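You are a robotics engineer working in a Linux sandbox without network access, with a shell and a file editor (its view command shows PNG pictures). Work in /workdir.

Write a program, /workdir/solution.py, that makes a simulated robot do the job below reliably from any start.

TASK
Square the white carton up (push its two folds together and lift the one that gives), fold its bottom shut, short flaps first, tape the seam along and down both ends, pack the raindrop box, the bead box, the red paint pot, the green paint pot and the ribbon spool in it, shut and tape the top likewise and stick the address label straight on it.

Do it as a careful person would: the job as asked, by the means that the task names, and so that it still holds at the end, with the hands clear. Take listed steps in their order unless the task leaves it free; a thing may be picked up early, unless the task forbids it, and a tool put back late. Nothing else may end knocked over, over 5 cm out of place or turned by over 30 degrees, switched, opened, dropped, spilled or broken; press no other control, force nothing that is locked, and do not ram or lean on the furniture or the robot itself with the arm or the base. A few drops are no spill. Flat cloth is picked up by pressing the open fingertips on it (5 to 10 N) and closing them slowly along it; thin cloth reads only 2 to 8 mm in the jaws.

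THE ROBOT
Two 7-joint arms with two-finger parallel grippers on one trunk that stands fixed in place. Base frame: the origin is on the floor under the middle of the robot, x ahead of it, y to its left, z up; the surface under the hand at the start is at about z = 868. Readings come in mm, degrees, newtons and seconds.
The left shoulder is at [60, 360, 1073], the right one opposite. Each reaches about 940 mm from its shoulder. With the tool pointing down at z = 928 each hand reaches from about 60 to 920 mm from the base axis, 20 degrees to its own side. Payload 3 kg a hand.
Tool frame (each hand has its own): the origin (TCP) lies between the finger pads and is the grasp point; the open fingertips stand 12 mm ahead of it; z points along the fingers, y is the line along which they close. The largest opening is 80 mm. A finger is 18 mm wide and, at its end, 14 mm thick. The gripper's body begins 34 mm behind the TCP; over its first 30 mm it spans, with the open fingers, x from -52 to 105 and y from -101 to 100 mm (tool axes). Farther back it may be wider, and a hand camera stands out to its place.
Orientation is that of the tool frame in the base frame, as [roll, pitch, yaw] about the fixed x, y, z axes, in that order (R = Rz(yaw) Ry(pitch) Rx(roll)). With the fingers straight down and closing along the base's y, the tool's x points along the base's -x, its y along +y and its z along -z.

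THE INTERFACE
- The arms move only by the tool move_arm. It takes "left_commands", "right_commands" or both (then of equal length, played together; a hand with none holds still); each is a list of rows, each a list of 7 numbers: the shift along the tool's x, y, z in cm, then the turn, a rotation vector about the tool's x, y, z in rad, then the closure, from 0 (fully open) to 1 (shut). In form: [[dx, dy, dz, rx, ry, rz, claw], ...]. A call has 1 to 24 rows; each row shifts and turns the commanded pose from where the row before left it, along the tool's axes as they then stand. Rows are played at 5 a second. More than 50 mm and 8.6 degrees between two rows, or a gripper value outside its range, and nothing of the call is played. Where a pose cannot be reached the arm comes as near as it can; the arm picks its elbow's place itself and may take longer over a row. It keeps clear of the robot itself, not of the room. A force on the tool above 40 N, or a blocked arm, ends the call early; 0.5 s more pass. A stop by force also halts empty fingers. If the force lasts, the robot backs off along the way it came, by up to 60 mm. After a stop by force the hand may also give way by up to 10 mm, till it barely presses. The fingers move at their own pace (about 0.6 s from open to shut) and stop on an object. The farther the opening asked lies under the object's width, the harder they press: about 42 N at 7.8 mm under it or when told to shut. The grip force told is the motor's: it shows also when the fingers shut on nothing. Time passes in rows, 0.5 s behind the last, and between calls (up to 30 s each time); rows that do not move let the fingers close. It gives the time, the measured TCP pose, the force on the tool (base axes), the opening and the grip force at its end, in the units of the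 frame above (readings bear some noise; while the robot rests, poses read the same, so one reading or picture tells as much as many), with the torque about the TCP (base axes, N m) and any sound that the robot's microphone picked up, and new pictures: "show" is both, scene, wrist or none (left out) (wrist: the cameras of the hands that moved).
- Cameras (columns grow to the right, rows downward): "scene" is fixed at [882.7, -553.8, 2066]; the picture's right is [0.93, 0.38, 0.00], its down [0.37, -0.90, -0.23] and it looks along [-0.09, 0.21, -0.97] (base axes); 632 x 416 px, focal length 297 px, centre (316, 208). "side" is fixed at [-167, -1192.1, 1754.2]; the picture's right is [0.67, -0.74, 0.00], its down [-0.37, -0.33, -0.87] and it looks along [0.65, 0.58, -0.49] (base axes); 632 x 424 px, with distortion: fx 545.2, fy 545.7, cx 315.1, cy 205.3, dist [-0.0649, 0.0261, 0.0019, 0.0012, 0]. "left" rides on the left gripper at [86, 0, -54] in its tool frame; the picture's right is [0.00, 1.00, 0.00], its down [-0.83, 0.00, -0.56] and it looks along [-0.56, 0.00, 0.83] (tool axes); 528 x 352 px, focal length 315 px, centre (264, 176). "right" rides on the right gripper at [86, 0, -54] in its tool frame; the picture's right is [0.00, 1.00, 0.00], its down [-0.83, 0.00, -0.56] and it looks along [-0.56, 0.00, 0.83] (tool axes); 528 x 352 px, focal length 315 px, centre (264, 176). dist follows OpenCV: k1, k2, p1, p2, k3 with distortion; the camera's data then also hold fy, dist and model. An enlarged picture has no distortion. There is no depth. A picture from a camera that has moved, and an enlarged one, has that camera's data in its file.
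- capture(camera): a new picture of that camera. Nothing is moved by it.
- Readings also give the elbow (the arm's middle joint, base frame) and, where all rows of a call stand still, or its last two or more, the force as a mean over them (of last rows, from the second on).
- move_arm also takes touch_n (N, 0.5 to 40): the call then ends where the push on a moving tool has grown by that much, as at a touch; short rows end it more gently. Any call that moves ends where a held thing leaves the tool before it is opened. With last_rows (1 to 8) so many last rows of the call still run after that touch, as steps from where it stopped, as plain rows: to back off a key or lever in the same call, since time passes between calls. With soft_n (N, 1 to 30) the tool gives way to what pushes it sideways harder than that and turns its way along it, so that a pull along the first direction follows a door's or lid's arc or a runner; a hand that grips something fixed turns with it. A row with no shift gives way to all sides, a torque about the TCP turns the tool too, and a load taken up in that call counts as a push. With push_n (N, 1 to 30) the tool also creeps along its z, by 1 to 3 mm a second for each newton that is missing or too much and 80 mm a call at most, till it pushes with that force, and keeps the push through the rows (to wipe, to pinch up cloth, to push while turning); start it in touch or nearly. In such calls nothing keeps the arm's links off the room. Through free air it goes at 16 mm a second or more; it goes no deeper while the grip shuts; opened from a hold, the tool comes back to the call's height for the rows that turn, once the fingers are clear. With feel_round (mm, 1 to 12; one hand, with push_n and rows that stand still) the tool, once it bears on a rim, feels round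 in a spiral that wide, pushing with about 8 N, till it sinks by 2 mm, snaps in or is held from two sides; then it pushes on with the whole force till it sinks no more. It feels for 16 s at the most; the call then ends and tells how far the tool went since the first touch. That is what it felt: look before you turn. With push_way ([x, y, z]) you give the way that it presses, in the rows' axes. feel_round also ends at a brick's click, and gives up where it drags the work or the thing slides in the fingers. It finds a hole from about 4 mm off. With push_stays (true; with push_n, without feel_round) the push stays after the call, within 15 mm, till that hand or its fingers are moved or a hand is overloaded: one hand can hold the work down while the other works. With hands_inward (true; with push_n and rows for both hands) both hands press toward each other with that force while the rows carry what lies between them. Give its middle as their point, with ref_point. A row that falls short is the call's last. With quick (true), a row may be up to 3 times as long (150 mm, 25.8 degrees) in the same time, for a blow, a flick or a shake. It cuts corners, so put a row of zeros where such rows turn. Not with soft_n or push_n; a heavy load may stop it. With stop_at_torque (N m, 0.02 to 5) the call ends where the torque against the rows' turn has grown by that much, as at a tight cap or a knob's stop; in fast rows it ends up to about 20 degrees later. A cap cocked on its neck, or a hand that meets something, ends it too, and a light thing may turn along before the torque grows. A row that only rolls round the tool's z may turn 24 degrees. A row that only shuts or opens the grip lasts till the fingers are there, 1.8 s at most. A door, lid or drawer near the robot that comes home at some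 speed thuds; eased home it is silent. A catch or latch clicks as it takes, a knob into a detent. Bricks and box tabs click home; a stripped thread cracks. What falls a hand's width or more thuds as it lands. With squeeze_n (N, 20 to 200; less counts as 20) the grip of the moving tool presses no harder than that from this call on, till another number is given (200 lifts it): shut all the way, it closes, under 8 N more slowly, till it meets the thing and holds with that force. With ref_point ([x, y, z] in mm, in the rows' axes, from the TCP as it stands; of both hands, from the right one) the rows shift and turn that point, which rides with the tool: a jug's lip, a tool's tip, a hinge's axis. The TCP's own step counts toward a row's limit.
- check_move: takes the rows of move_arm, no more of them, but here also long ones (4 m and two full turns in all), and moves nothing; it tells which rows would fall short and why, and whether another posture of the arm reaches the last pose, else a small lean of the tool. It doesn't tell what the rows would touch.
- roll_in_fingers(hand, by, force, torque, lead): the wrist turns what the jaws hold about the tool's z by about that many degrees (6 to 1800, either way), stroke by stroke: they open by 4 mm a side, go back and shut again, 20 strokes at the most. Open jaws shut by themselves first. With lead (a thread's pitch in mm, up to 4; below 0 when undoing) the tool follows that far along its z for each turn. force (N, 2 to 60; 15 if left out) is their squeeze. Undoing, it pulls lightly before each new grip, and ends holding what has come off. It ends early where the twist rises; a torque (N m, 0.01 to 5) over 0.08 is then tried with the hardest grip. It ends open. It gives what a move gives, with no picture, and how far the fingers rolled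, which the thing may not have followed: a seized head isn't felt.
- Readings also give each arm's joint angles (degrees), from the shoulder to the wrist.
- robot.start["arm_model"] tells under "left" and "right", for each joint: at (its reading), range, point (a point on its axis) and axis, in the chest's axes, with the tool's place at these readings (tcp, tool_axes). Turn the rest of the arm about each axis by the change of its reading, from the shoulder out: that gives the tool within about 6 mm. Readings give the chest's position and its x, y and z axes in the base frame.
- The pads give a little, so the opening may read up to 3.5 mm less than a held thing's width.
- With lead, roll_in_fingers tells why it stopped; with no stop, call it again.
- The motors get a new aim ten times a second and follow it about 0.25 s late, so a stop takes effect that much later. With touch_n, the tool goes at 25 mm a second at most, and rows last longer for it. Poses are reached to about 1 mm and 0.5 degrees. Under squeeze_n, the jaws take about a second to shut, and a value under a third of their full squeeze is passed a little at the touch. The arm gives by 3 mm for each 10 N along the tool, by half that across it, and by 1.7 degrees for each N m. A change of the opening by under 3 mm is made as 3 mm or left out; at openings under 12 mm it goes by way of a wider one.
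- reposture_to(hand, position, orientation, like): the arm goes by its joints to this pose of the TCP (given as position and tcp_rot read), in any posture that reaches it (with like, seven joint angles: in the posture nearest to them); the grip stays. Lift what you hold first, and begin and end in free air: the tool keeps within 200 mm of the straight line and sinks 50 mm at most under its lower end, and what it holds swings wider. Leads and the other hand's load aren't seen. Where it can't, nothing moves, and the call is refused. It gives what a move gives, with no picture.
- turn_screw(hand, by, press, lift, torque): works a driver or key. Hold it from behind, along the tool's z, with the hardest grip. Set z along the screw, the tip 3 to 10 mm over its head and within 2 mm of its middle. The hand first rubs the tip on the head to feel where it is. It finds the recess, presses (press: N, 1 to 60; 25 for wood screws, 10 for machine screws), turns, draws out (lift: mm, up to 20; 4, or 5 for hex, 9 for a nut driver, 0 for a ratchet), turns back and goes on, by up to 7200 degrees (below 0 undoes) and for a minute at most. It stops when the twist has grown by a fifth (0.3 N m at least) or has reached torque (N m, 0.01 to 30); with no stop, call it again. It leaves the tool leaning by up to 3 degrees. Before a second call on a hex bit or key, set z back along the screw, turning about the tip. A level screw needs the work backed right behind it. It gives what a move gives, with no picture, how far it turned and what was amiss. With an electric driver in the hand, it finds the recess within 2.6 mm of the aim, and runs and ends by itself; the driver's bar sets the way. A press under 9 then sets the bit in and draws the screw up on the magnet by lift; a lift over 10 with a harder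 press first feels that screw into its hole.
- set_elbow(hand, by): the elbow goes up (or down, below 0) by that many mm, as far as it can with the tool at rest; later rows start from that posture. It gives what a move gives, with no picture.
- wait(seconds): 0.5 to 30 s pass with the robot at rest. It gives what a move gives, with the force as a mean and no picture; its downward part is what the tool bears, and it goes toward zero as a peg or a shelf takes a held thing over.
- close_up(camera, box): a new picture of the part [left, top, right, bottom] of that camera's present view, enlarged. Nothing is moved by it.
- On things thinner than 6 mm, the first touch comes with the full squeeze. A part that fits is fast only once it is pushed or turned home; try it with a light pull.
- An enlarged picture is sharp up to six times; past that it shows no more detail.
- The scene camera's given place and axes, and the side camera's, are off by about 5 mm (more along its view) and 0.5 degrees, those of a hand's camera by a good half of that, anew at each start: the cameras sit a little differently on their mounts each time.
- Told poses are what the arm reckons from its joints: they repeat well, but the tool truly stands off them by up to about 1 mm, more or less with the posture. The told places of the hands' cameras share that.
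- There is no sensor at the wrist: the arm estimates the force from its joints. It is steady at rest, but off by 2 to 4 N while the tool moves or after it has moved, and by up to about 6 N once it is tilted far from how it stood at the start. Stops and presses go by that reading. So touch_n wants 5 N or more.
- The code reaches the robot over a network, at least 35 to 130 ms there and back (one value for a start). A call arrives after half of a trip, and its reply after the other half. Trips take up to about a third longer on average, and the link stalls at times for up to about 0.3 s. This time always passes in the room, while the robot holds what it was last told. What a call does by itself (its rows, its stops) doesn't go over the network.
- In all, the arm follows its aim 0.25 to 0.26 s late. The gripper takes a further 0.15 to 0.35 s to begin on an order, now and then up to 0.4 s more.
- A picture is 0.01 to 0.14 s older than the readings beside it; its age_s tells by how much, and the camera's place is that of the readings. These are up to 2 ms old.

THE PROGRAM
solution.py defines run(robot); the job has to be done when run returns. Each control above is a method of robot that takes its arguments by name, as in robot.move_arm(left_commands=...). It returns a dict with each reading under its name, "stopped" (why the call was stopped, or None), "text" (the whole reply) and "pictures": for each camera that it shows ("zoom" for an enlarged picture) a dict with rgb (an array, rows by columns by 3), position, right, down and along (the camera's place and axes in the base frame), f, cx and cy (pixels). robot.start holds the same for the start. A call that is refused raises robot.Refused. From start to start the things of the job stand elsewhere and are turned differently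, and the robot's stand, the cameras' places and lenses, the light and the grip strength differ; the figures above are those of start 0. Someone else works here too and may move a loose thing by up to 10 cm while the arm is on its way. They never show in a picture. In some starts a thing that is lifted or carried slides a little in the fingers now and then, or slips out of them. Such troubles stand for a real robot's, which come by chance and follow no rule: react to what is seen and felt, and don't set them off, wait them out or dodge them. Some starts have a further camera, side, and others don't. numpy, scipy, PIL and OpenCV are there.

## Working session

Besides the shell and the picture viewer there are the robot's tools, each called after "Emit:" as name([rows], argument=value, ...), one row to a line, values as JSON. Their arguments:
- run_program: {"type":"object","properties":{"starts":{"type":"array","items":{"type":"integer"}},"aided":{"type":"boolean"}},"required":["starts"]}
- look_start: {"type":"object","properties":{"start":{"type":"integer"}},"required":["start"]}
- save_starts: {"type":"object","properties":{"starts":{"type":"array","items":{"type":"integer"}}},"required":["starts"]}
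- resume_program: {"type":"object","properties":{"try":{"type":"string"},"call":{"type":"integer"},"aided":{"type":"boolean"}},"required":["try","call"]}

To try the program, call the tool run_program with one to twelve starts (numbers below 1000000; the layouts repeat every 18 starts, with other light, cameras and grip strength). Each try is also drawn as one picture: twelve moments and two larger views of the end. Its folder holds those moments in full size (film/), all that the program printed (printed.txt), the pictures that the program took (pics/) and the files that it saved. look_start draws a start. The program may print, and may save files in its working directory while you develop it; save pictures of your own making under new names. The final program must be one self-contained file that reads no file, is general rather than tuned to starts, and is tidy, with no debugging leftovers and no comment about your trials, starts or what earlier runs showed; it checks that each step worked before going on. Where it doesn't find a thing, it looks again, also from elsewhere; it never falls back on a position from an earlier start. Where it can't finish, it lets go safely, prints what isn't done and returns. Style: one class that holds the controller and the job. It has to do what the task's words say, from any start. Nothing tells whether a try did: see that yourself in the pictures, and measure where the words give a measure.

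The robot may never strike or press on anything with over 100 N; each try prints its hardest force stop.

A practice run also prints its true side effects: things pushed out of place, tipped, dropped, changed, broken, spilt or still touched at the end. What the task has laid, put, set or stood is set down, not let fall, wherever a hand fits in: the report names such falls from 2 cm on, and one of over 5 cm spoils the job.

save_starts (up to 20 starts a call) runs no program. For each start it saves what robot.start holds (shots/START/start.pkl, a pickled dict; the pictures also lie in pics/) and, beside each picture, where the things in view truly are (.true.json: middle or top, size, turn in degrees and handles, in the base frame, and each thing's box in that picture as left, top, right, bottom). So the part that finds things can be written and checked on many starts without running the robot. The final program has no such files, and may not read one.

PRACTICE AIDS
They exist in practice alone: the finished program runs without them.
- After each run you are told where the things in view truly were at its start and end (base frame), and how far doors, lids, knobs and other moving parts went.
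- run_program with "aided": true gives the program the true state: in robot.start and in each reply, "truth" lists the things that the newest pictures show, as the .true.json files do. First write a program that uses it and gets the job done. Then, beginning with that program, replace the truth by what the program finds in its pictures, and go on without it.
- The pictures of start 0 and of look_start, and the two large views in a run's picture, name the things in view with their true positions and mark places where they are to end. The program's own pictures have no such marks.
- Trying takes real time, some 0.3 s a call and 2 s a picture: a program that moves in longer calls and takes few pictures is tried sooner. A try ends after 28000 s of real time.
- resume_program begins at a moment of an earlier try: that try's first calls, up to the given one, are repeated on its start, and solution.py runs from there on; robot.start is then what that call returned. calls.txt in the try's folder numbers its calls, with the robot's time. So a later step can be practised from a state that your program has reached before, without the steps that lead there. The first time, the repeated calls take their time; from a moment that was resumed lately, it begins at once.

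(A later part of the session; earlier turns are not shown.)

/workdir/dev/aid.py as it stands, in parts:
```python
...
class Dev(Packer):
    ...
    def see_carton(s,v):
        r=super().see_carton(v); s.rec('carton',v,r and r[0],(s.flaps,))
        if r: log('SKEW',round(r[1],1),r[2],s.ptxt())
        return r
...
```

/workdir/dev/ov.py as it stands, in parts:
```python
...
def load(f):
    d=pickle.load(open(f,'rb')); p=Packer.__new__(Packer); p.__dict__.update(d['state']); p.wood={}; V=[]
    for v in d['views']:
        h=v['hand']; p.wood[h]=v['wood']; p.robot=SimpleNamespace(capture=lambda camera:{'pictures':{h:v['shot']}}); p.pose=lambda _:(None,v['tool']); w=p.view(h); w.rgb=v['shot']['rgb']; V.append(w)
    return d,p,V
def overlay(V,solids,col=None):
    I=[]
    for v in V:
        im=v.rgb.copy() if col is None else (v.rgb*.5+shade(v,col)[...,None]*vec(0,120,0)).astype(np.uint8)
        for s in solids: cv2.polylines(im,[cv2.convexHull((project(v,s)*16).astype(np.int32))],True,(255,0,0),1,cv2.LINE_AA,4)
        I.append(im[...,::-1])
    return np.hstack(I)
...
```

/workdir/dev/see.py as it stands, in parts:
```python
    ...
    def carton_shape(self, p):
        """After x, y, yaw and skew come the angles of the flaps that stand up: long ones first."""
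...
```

```bash
cd /workdir/dev; ls ../runs | tail -12; ./G 071_start23 erect tape | cut -c1-190 | head -120
```

```text
067_start17
068_start18
068_start19
068_start20
068_start21
070_start17
071_start19
071_start20
071_start21
071_start22
071_start23
071_start24
== erect t=12.5
17 take.park L[380 480 1229] F[-2 -1 1] w80 | C[557 -238 870] y-89 t0
20 clear_bench.take R[562 -57 971] F[2 -1 0] w66 
SEE raindrop box 1 [-1. 0.4 0.6] (array([562. , -56.6]), -47.4)
21 clear_bench.take R[562 -56 947] F[0 -1 0] w66 
24 clear_bench.take R[562 -57 891] F[0 0 1] w66 
26 take.jaws R[562 -56 892] F[0 -1 1] w49 
28 clear_bench.take R[561 -56 993] F[0 0 -2] w49 
30 erect.clear_bench R[426 141 993] F[0 -1 -1] w49 
32 attempt.set_down R[426 140 905] F[1 0 1] w49 
37 set_down.feel R[426 140 892] F[1 0 4] w49 
38 set_down.jaws R[426 140 890] F[0 0 2] w60 
40 clear_bench.rise R[425 140 1003] F[1 0 -2] w60 
42 search.look R[354 42 1184] F[0 0 -1] w80 
SEE raindrop box 1 [-0.2 1.5 -0.2] (array([425.8, 141.5]), -0.2)
45 clear_bench.take R[419 -65 984] F[1 0 2] w55 
SEE red paint pot 1 [-3.1 0.8 -0. ] (array([418.9, -63.2]), 0.0)
46 clear_bench.take R[419 -63 959] F[-1 0 1] w55 
49 clear_bench.take R[420 -63 904] F[0 0 2] w55 
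51 take.jaws R[420 -64 904] F[0 0 2] w38 
53 clear_bench.take R[420 -66 993] F[0 0 -1] w38 
56 erect.clear_bench R[645 161 992] F[0 -1 -1] w38 
57 attempt.set_down R[645 160 918] F[0 -1 2] w38 
62 set_down.feel R[646 160 904] F[0 0 3] w38 
64 set_down.jaws R[646 160 903] F[0 1 3] w50 
65 clear_bench.rise R[645 160 1003] F[0 -1 1] w50 
68 search.look R[554 81 1184] F[0 -1 0] w80 
SEE red paint pot 1 [-9.6 -6.2 -0. ] (array([638.4, 153.8]), 0.0)
72 clear_bench.park R[382 -479 1230] F[0 1 0] w80 
77 search.look L[446 -205 1223] F[-2 -2 1] w80 R[435 -464 1225] F[1 0 -1] w80 
81 search.park L[379 480 1229] F[-1 -2 0] w80 R[381 -480 1230] F[1 1 0] w80 
SEE flat 2 [-4.1 -1.7 1.2] (array([553.9, -240. ]), 2.2)
84 slide_flat.drag R[559 -340 903] F[0 0 1] w80 
94 drag.feel R[560 -340 894] F[-2 0 9] w80 
97 slide_flat.drag R[473 -256 894] F[4 -3 9] w80 
98 slide_flat.drag R[471 -255 989] F[1 0 -1] w80 
100 park.rise R[470 -255 1160] F[0 0 -1] w80 
103 search.park R[381 -479 1231] F[1 1 0] w80 
107 search.look L[357 -121 1223] F[-1 -2 1] w80 R[347 -379 1224] F[0 0 -1] w80 
111 search.park L[380 479 1230] F[-1 -1 0] w80 R[380 -480 1231] F[0 1 -1] w80 
SEE flat 2 [-4.3 -1.4 0.8] (array([472.7, -157.1]), -0.2)
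116 attempt.square_up L[474 -21 996] F[-2 -2 2] w40 
118 attempt.square_up R[473 -446 1000] F[0 -1 1] w80 
STAYED white [0.1 -0. -1.3] 0.99
NOTE moved green paint pot [57. -26. 0.] to [556. 17. 890.] tilt 0 hands [90 470]
121 attempt.square_up L[474 -21 882] F[-1 -2 2] w40 R[474 -446 892] F[0 -1 1] w80 | C[476 -156 870] y-91 t0
132 square_up.squeeze L[475 -34 882] F[-3 23 7] w40 R[474 -434 895] F[2 -24 -1] w80 | C[477 -157 870] y-91 t0 lw3
134 square_up.lift L[475 -34 882] F[-3 24 7] w40 R[474 -431 923] F[1 -24 2] w80 | C[477 -157 870] y-91 t0 lw11
138 square_up.lift L[474 -31 884] F[-2 5 -1] w40 R[474 -362 1038] F[0 -6 3] w80 | C[476 -158 871] y-91 t1 lw52
141 square_up.lift L[474 -23 890] F[-3 4 3] w40 R[473 -303 1071] F[1 -6 0] w80 | C[476 -159 870] y-91 t0 lw71
143 square_up.lift L[474 -3 894] F[0 1 0] w40 R[474 -248 1082] F[-1 -4 1] w80 | C[475 -163 870] y-91 t0 lw89
147 square_up.feel R[473 -248 1080] F[-1 -4 7] w80 
148 attempt.square_up L[474 22 907] F[0 0 0] w40 
154 attempt.square_up L[474 32 1034] F[-2 0 1] w62 
155 attempt.square_up L[474 7 1024] F[-4 3 -1] w62 
157 attempt.square_up L[474 -31 1024] F[-5 1 -3] w62 
162 attempt.square_up R[473 -296 1054] F[-1 -4 1] w0 | C[476 -153 870] y-91 t0 lw86
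165 attempt.square_up R[473 -294 1026] F[-2 -2 3] w62 | C[476 -156 873] y-90 t2 lw86
172 square_up.squeeze L[475 -31 1024] F[-5 11 0] w62 R[474 -293 1025] F[-1 -10 1] w62 | C[476 -162 873] y-91 t2 lw88
173 stand_up.carry L[475 -32 1131] F[-5 12 -5] w62 R[474 -293 1133] F[-1 -12 0] w62 | C[476 -162 980] y-91 t2 lw88
177 stand_up.carry L[545 -68 1132] F[-5 10 -2] w62 R[545 -330 1133] F[-2 -9 1] w62 | C[393 -199 1128] y-89 t89 lw89
179 stand_up.carry L[545 -68 1021] F[-5 10 -2] w62 R[545 -330 1023] F[0 -10 2] w62 | C[393 -199 1018] y-89 t89 lw89
184 erect.stand_up L[546 -69 1021] F[-5 11 -1] w62 R[545 -330 1023] F[-3 -11 0] w62 | C[394 -199 1017] y-89 t89 lw89
189 stand_up.lower_pinched L[544 -14 1046] F[-4 1 -2] w62 R[545 -385 1048] F[-1 0 0] w62 | C[393 -199 1014] y-89 t90 lw89
== shut t=189.4
193 park.rise R[545 -384 1161] F[-1 -1 0] w62 
198 search.park R[380 -479 1230] F[1 1 0] w62 q[-13 -38 -4 131 -2 87 -16] 
202 search.look L[337 -18 1270] F[0 0 0] w80 R[337 -382 1271] F[1 -1 0] w80 
205 search.park L[380 481 1229] F[-2 -1 1] w80 R[380 -480 1230] F[1 0 1] w80 
SEE carton 2 [0.3 -0.9 0.2] (array([495. , -198.2]), 91.2)
SKEW -1.2 [0. 0. 0. 0.] C[393 -199 1014] y-89 t90 lw89
210 attempt.grip_flaps L[392 -143 1192] F[0 0 -1] w44 
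211 attempt.grip_flaps L[392 -143 1128] F[0 0 -1] w44 
215 attempt.grip_flaps R[597 -252 1192] F[0 0 0] w44 
217 attempt.grip_flaps R[596 -252 1128] F[1 -1 1] w44 
221 <genexpr>.feel R[596 -253 1127] F[1 0 5] w44 
223 attempt.grip_flaps L[392 -143 1127] F[-2 -2 3] w3 R[598 -253 1127] F[3 0 5] w3 
229 attempt.carry_by_flaps L[541 -83 1136] F[-2 0 0] w3 R[523 -315 1136] F[2 -1 0] w3 | C[490 -106 1023] y-155 t90 lw89
230 attempt.carry_by_flaps L[577 -88 1136] F[-2 -2 0] w3 R[515 -312 1137] F[1 0 -1] w3 | C[522 -100 1024] y-167 t90 lw90
236 carry_by_flaps.train_creases L[544 -70 1129] F[-2 1 -1] w4 R[548 -328 1130] F[1 -1 -1] w4 | C[497 -109 1019] y-167 t90 bb-24 fb-22 lw104
239 carry_by_flaps.train_creases L[577 -88 1137] F[-2 2 -1] w3 R[514 -312 1136] F[1 -3 -1] w3 | C[524 -100 1021] y-167 t90 lw89
240 attempt.carry_by_flaps L[578 -88 1130] F[-2 3 9] w3 R[515 -311 1130] F[0 -4 16] w3 | C[525 -100 1014] y-167 t90 lw89
243 attempt.carry_by_flaps L[574 -68 1127] F[-1 4 7] w3 R[520 -332 1127] F[2 -7 12] w3 | C[525 -100 1014] y-167 t90 bb-18 fb-17 lw89
245 fold_shut.place_carton L[573 -70 1124] F[-1 0 4] w44 R[519 -330 1124] F[-2 -4 7] w44 | C[525 -99 1014] y-167 t90 bb-16 fb-16 lw89
246 fold_shut.place_carton R[523 -352 1193] F[0 -1 -1] w44 | C[525 -101 1014] y-167 t90 bb-16 fb-17 lw89
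249 place_carton.park R[380 -479 1230] F[1 0 1] w44 q[-13 -39 -4 131 -3 87 -17] | C[527 -104 1014] y-166 t90 bb-16 fb-17 lw87
250 fold_shut.place_carton L[569 -49 1194] F[-1 0 0] w44 | C[527 -104 1014] y-166 t90 bb-16 fb-15 lw87
257 place_carton.park L[380 480 1231] F[-2 -1 0] w44 q[-12 -38 -5 131 -3 87 -16] 
261 search.look L[392 -19 1272] F[-1 -1 -1] w80 R[394 -382 1272] F[0 -1 0] w80 
264 search.park L[379 480 1230] F[-2 -1 1] w80 R[380 -481 1230] F[1 0 1] w80 
SEE carton 2 [-6.8 1.3 -0.5] (array([544.8, -201.3]), 13.5)
SKEW -3.7 [-17. -17. 0. 0.] C[527 -104 1014] y-166 t90 bb-16 fb-15 lw87
268 attempt.fold_short_flaps R[477 -312 1205] F[1 0 0] w0 
269 attempt.fold_short_flaps R[428 -234 1175] F[0 1 1] w0 
273 fold_short_flaps.feel R[428 -234 1172] F[0 0 7] w0 
278 attempt.fold_short_flaps R[525 -211 1048] F[-1 -1 5] w0 | C[524 -102 1014] y-168 t90 bb-16 rb106 fb-15 lw88
281 attempt.fold_short_flaps R[498 -218 1192] F[0 -1 0] w0 | C[522 -102 1014] y-168 t90 bb-16 rb54 fb-15 lw88
283 attempt.fold_short_flaps R[661 -179 1175] F[0 -2 1] w0 
285 fold_short_flaps.feel R[661 -179 1173] F[-1 -2 4] w0 
290 attempt.fold_short_flaps R[571 -202 1117] F[-2 0 5] w0 STOP stopped in row 17 (right hand): the force on the tool passed its limit at 40 N ( | C[534 -103 1023] y-167 t90 bb-16 rb54 lb21 
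NOTE setback stopped in row 17 (right hand): the force on the tool passed its limit at 40 N (the readings are from after the stop); the commanded pose is now the measured one
293 fold_shut.withdraw L[379 481 1290] F[-3 0 0] w80 | C[532 -103 1022] y-167 t90 bb-16 rb54 lb18 fb-15 lw87
297 fold_shut.withdraw R[571 -220 1172] F[0 -1 0] w20 | C[525 -105 1014] y-167 t90 bb-15 rb54 lb9 fb-15 lw86
300 withdraw.park L[381 480 1229] F[-1 -2 1] w80 R[382 -479 1232] F[0 -1 1] w20 
303 search.look L[394 -20 1271] F[0 0 0] w80 R[396 -382 1274] F[0 -1 -1] w80 
306 search.park L[380 481 1229] F[-2 -2 1] w80 R[382 -479 1232] F[1 0 0] w80 
SEE carton 2 [-5.8 1.8 0. ] (array([542. , -202.3]), 13.0)
SKEW -4.3 [-17. -17. 0.] C[525 -105 1014] y-167 t90 bb-15 rb54 lb9 fb-15 lw86
309 attempt.fold_short_flaps R[476 -310 1206] F[1 -2 0] w0 
312 attempt.fold_short_flaps R[660 -179 1171] F[-1 0 2] w0 
319 fold_short_flaps.feel R[660 -178 1162] F[0 -1 2] w0 
NOTE setback a short flap was not felt
322 fold_shut.withdraw L[381 480 1289] F[-1 -1 -1] w80 
324 fold_shut.withdraw R[655 -202 1216] F[0 -1 -2] w20 | C[525 -105 1014] y-167 t90 bb-15 rb54 lb12 fb-15 lw86
327 withdraw.park L[381 480 1230] F[-2 -1 -1] w80 R[379 -480 1229] F[1 1 0] w20 
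330 search.look L[390 -21 1272] F[-2 -1 0] w80 R[389 -384 1270] F[0 -2 0] w80 
333 search.park L[380 480 1230] F[-2 0 -1] w80 R[379 -481 1228] F[1 1 -1] w80 
SEE carton 2 [-7.1 0.9 0.4] (array([540.8, -203.2]), 13.4)
SKEW -4.6 [-17. -17. 0.] C[525 -105 1014] y-167 t90 bb-15 rb54 lb12 fb-15 lw86
336 attempt.fold_short_flaps R[474 -313 1204] F[0 -1 0] w0 
```

```bash
cd /workdir/dev; ls ../runs/071_start23 | head -60; python3 sheet.py 071_start23 3 'a0290*' 'a0319*' 2>&1 | tail -1; cat sheet.py pv.py ov.py
```

```text
a0290_setback.png
a0319_setback.png
a0346_setback.png
a0362_stuck.png
calls.txt
film
film.png
log.txt
pics
printed.txt
solution.py
state_erect.pkl
state_plan.pkl
state_shut.pkl
v001_flat.pkl
v002_gun.pkl
v003_label.pkl
v004_raindropbox.pkl
v005_beadbox.pkl
v006_redpaintpot.pkl
v007_greenpaintpot.pkl
v008_ribbonspool.pkl
v009_raindropbox.pkl
v010_raindropbox.pkl
v011_redpaintpot.pkl
v012_redpaintpot.pkl
v013_flat.pkl
v014_flat.pkl
v015_stayed.pkl
v016_carton.pkl
v017_carton.pkl
v018_carton.pkl
v019_carton.pkl
v020_carton.pkl
/workdir/runs/071_start23 (1896, 421)
import sys,glob
from PIL import Image, ImageDraw
run=sorted(glob.glob('/workdir/runs/*'))[-1] if sys.argv[1]=='-' else glob.glob(f'/workdir/runs/{sys.argv[1]}*')[0]
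cols=int(sys.argv[2]); names=[]
for a in sys.argv[3:]: names+=sorted(glob.glob(f'{run}/{a}.png'))
w,h=(632,421) if cols<=3 else (474,316)
W=Image.new('RGB',(w*cols,h*((len(names)+cols-1)//cols)))
for i,n in enumerate(names):
    im=Image.open(n).convert('RGB'); 
    if im.size[0]>w: im=im.resize((w,int(im.size[1]*w/im.size[0])),Image.LANCZOS)
    ImageDraw.Draw(im).text((4,4),n.split('/')[-1],fill=(255,255,0)); W.paste(im,(w*(i%cols),h*(i//cols)))
if names: W.save('/workdir/pics/s.png'); print(run,W.size)
# pv.py run file... : sheet of the recorded hand views
import sys,glob,pickle,cv2,numpy as np
from types import SimpleNamespace
I=[]
for a in sys.argv[2:]:
  for f in sorted(glob.glob(f'/workdir/runs/{sys.argv[1]}*/{a}.pkl')):
    for v in pickle.load(open(f,'rb'))['views']:
        im=v['shot']['rgb'][...,::-1].copy(); cv2.putText(im,f[14:-4],(3,345),0,.45,(0,255,255),1); I.append(im)
while len(I)%3: I.append(I[0]*0)
cv2.imwrite('/workdir/pics/s.png',np.vstack([np.hstack(I[i:i+3]) for i in range(0,len(I),3)]))
import pickle,glob,sys,time
exec(open('head.py').read()+open('job.py').read()+open('job2.py').read()+open('see.py').read())
np.set_printoptions(precision=1,suppress=True,linewidth=200)
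def load(f):
    d=pickle.load(open(f,'rb')); p=Packer.__new__(Packer); p.__dict__.update(d['state']); p.wood={}; V=[]
    for v in d['views']:
        h=v['hand']; p.wood[h]=v['wood']; p.robot=SimpleNamespace(capture=lambda camera:{'pictures':{h:v['shot']}}); p.pose=lambda _:(None,v['tool']); w=p.view(h); w.rgb=v['shot']['rgb']; V.append(w)
    return d,p,V
def overlay(V,solids,col=None):
    I=[]
    for v in V:
        im=v.rgb.copy() if col is None else (v.rgb*.5+shade(v,col)[...,None]*vec(0,120,0)).astype(np.uint8)
        for s in solids: cv2.polylines(im,[cv2.convexHull((project(v,s)*16).astype(np.int32))],True,(255,0,0),1,cv2.LINE_AA,4)
        I.append(im[...,::-1])
    return np.hstack(I)
if __name__=='__main__':
  kind=sys.argv[1]; E=[]
  for f in sorted(sum((glob.glob(f'/workdir/runs/{r}*/v*_{kind}*.pkl') for r in sys.argv[2:]),[])):
    d,p,V=load(f); c,yaw=d['true']; t=time.time(); per=360
    if c is None: continue
    if kind=='carton': p.flaps=d['args'][0]; r=p.see_carton(V); x=r and (round(r[1],1),r[2]); r=r and r[0]; per=180; x=(p.flaps[:1],p.top,x)
    elif d['kind'] in THINGS: r=p.see_thing(d['kind'],V,*d['args']); per=.01 if THINGS[d['kind']][3] else 180; x=len(V)
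    else: r=getattr(p,'see_'+kind)(V); x=len(V)
    e=vec(*(r[0]-c)[:2],wrap(r[1]-yaw,per)) if r else vec(99,99,99); E.append(e)
    if np.abs(e*(1,1,2)).max()>3.5: print(f[14:],e,x,round(time.time()-t,1))
  E=np.array(E); ok=np.abs(E).max(1)<15; print(len(E),'mean',E[ok].mean(0),'sd',E[ok].std(0))
```

View /workdir/pics/s.png

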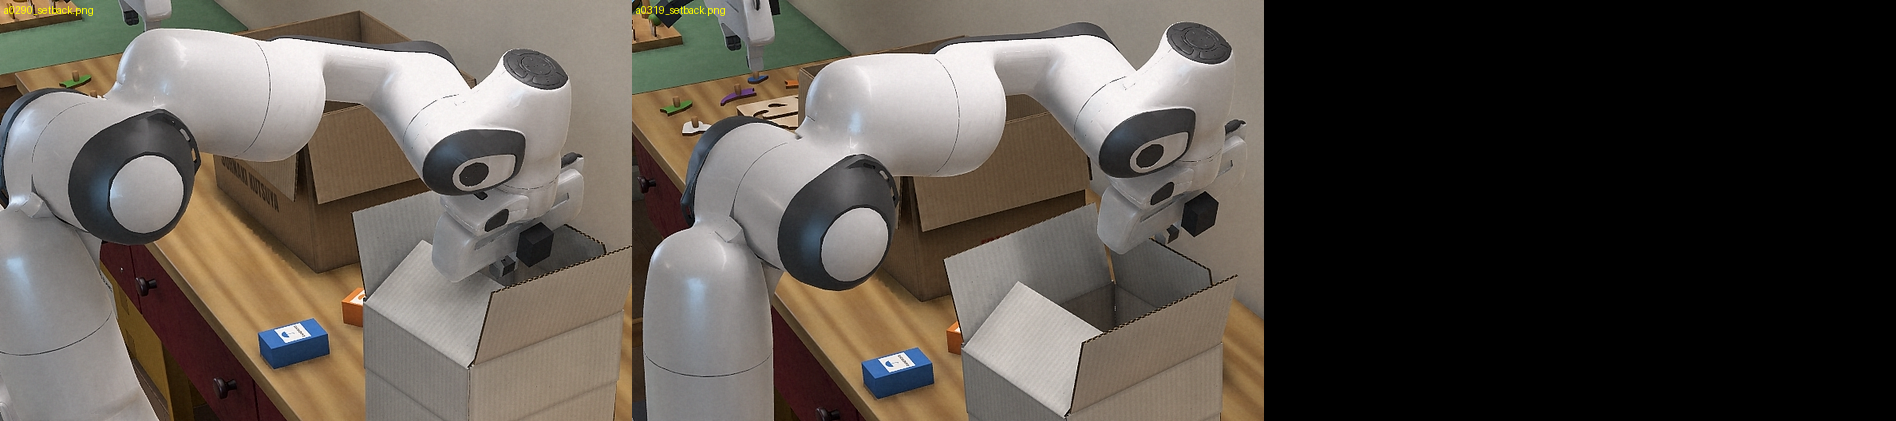

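```bash
cd /workdir/dev; cat > t1.py <<'E'
from ov import *
I=[]
for f in ['071_start23/v017_carton','071_start23/v018_carton']:
    d,p,V=load(f'/workdir/runs/{f}.pkl'); p.flaps=d['args'][0]; r=p.see_carton(V); print(r,d['true'])
    (m,y),sk,a=r; I.append(overlay(V,p.carton_shape([m[0],m[1],y,sk,*a])))
    for v in V:
        for t in v.__dict__.get('truth',[]): pass
cv2.imwrite('/workdir/pics/t.png',cv2.resize(np.vstack(I),None,fx=1.6,fy=1.6))
E
python3 t1.py
```

```text
((array([ 544.8, -201.3,  868. ]), np.float64(13.460176684274128)), np.float64(-3.687040900028998), array([-17., -17.,   0.,   0.])) (array([ 551.6, -202.7, 1014. ]), np.float64(14.0))
((array([ 542. , -202.3,  868. ]), np.float64(13.013159523255705)), np.float64(-4.273280428663869), array([-17., -17.,   0.])) (array([ 547.9, -204.1, 1014. ]), np.float64(12.999999999999996))
```

```bash
cd /workdir/dev; cat ../runs/071_start23/printed.txt | head; grep -n "green" ../runs/071_start23/log.txt | cut -c1-200; cat > t1.py <<'E'
import pickle,glob
for f in sorted(glob.glob('/workdir/runs/071_start23/v*.pkl')):
    d=pickle.load(open(f,'rb')); print(f[-20:], d['state']['things'].get('green paint pot') if d['state']['things'] else None, d['true'][0] if 'green' in f else '')
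E
python3 t1.py | sed -n '7,16p'; python3 pv.py 071_start23 'v015*' 'v014*' 'v016*'; grep -h "NOTE moved" ../runs/07*/log.txt ../runs/068*/log.txt | cut -c1-200
```

```text
STUCK shut could not fold the flaps in
13:SEE green paint pot 6 [-3.6 -0.8  0. ] (array([495.4,  42.2]), 0.0)
81:NOTE moved green paint pot [ 57. -26.   0.] to [556.  17. 890.] tilt 0 hands [ 90 470]
07_greenpaintpot.pkl None [499.  43. 890.]
v008_ribbonspool.pkl None 
v009_raindropbox.pkl (array([495.44914135,  42.21045375, 868.        ]), 0) 
v010_raindropbox.pkl (array([495.44914135,  42.21045375, 868.        ]), 0) 
v011_redpaintpot.pkl (array([495.44914135,  42.21045375, 868.        ]), 0) 
v012_redpaintpot.pkl (array([495.44914135,  42.21045375, 868.        ]), 0) 
tart23/v013_flat.pkl (array([495.44914135,  42.21045375, 868.        ]), 0) 
tart23/v014_flat.pkl (array([495.44914135,  42.21045375, 868.        ]), 0) 
rt23/v015_stayed.pkl (array([495.44914135,  42.21045375, 868.        ]), 0) 
rt23/v016_carton.pkl (array([495.44914135,  42.21045375, 868.        ]), 0) 
NOTE moved raindrop box [-39.  10.   0.] to [438.  -9. 884.] tilt 0 hands [181 346]
NOTE moved raindrop box [-12.   3.   0.] to [426.  -6. 884.] tilt 0 hands [188 339]
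NOTE moved raindrop box [ -35.  257. -859.] to [391. 251.  25.] tilt 90 hands [1017 1408]
NOTE moved green paint pot [ 57. -26.   0.] to [556.  17. 890.] tilt 0 hands [ 90 470]
NOTE moved white carton [-169.   61.  144.] to [ 541. -119. 1014.] tilt 90 hands [317 320]
NOTE moved open cardboard box [ 3. 11.  0.] to [821. 602. 988.] tilt 0 hands [ 336 1192]
NOTE moved raindrop box [ -29. -103.    9.] to [ 660. -155.  900.] tilt 0 hands [214 154]
NOTE moved bead box [61. 16.  9.] to [624. -35. 902.] tilt 0 hands [147 226]
NOTE moved red paint pot [ 40. -60.   9.] to [665. -87. 907.] tilt 0 hands [162 187]
NOTE moved green paint pot [ -8. -24.   9.] to [ 617. -102.  907.] tilt 0 hands [177 173]
NOTE moved ribbon spool [-18. -87.   9.] to [ 655. -140.  929.] tilt 0 hands [185 135]
NOTE moved raindrop box [ -8. -21.   0.] to [ 652. -176.  900.] tilt 0 hands [214 154]
NOTE moved bead box [ 19. -16.   0.] to [643. -51. 902.] tilt 0 hands [147 226]
NOTE moved red paint pot [  6. -23.   0.] to [ 671. -110.  907.] tilt 0 hands [162 188]
NOTE moved green paint pot [  4. -13.   0.] to [ 621. -115.  907.] tilt 0 hands [177 173]
NOTE moved ribbon spool [ -6. -20.   0.] to [ 649. -160.  929.] tilt 0 hands [185 135]
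NOTE moved raindrop box [ 0.  0. -9.] to [ 652. -176.  891.] tilt 0 hands [215 154]
NOTE moved bead box [ 0.  0. -9.] to [643. -51. 893.] tilt 0 hands [147 225]
NOTE moved red paint pot [ 1.  0. -9.] to [ 672. -110.  898.] tilt 0 hands [162 188]
NOTE moved green paint pot [ 1.  0. -9.] to [ 622. -115.  898.] tilt 0 hands [177 173]
NOTE moved ribbon spool [ 1.  0. -9.] to [ 650. -160.  920.] tilt 0 hands [185 135]
NOTE moved address label [ -5.   0. -12.] to [635. -65. 963.] tilt 0 hands [ 94 554]
NOTE moved white carton [-163.   44.  144.] to [ 447. -193. 1014.] tilt 90 hands [317 320]
NOTE moved white carton [-86.  58. 144.] to [ 441. -189. 1014.] tilt 90 hands [316 320]
NOTE moved raindrop box [ -8. -66.  10.] to [ 584. -240.  901.] tilt 0 hands [217 153]
NOTE moved bead box [74. 54.  9.] to [ 536. -120.  902.] tilt 0 hands [149 225]
NOTE moved red paint pot [ 59. -19.   9.] to [ 583. -167.  907.] tilt 0 hands [162 189]
NOTE moved green paint pot [10. 12.  9.] to [ 536. -188.  907.] tilt 1 hands [179 172]
NOTE moved ribbon spool [  4. -50.  10.] to [ 578. -224.  930.] tilt 0 hands [187 134]
NOTE moved raindrop box [-1. -7.  0.] to [ 583. -247.  901.] tilt 0 hands [217 152]
NOTE moved bead box [24.  0.  0.] to [ 560. -120.  902.] tilt 0 hands [149 225]
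NOTE moved red paint pot [13. -9.  0.] to [ 596. -176.  907.] tilt 0 hands [162 188]
NOTE moved green paint pot [10.  1.  0.] to [ 546. -187.  907.] tilt 0 hands [180 172]
NOTE moved raindrop box [  1.  -1. -10.] to [ 584. -248.  891.] tilt 0 hands [218 153]
NOTE moved bead box [ 1.  0. -9.] to [ 561. -120.  893.] tilt 0 hands [148 225]
NOTE moved red paint pot [ 1.  0. -9.] to [ 597. -176.  898.] tilt 0 hands [162 188]
NOTE moved green paint pot [ 1.  0. -9.] to [ 547. -187.  898.] tilt 0 hands [179 172]
NOTE moved ribbon spool [  0.   0. -10.] to [ 580. -230.  920.] tilt 0 hands [187 134]
NOTE moved white carton [-170.   16.  144.] to [ 440. -229. 1014.] tilt 90 hands [318 319]
NOTE moved raindrop box [-16. -91.  10.] to [ 569. -267.  901.] tilt 1 hands [214 154]
NOTE moved bead box [65. 26.  9.] to [ 521. -147.  902.] tilt 1 hands [146 228]
NOTE moved red paint pot [ 49. -48.   9.] to [ 569. -196.  907.] tilt 1 hands [160 190]
NOTE moved green paint pot [  2. -15.   9.] to [ 521. -215.  907.] tilt 1 hands [176 175]
NOTE moved ribbon spool [ -5. -75.  10.] to [ 563. -251.  930.] tilt 1 hands [183 136]
NOTE moved raindrop box [ -5. -18.   0.] to [ 564. -285.  901.] tilt 0 hands [214 154]
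NOTE moved bead box [ 20. -11.   0.] to [ 541. -158.  902.] tilt 0 hands [147 228]
NOTE moved red paint pot [  9. -20.   0.] to [ 578. -216.  907.] tilt 0 hands [161 190]
NOTE moved green paint pot [  6. -10.   0.] to [ 527. -225.  907.] tilt 0 hands [176 175]
NOTE moved ribbon spool [ -2. -18.   0.] to [ 561. -269.  930.] tilt 0 hands [184 136]
NOTE moved raindrop box [  0.   0. -10.] to [ 564. -285.  891.] tilt 0 hands [214 154]
NOTE moved bead box [ 0.  0. -9.] to [ 541. -158.  893.] tilt 0 hands [147 228]
NOTE moved red paint pot [ 0.  1. -9.] to [ 578. -215.  898.] tilt 0 hands [160 189]
NOTE moved green paint pot [ 0.  0. -9.] to [ 527. -225.  898.] tilt 0 hands [176 174]
NOTE moved ribbon spool [  0.   0. -10.] to [ 561. -269.  920.] tilt 0 hands [184 135]
```

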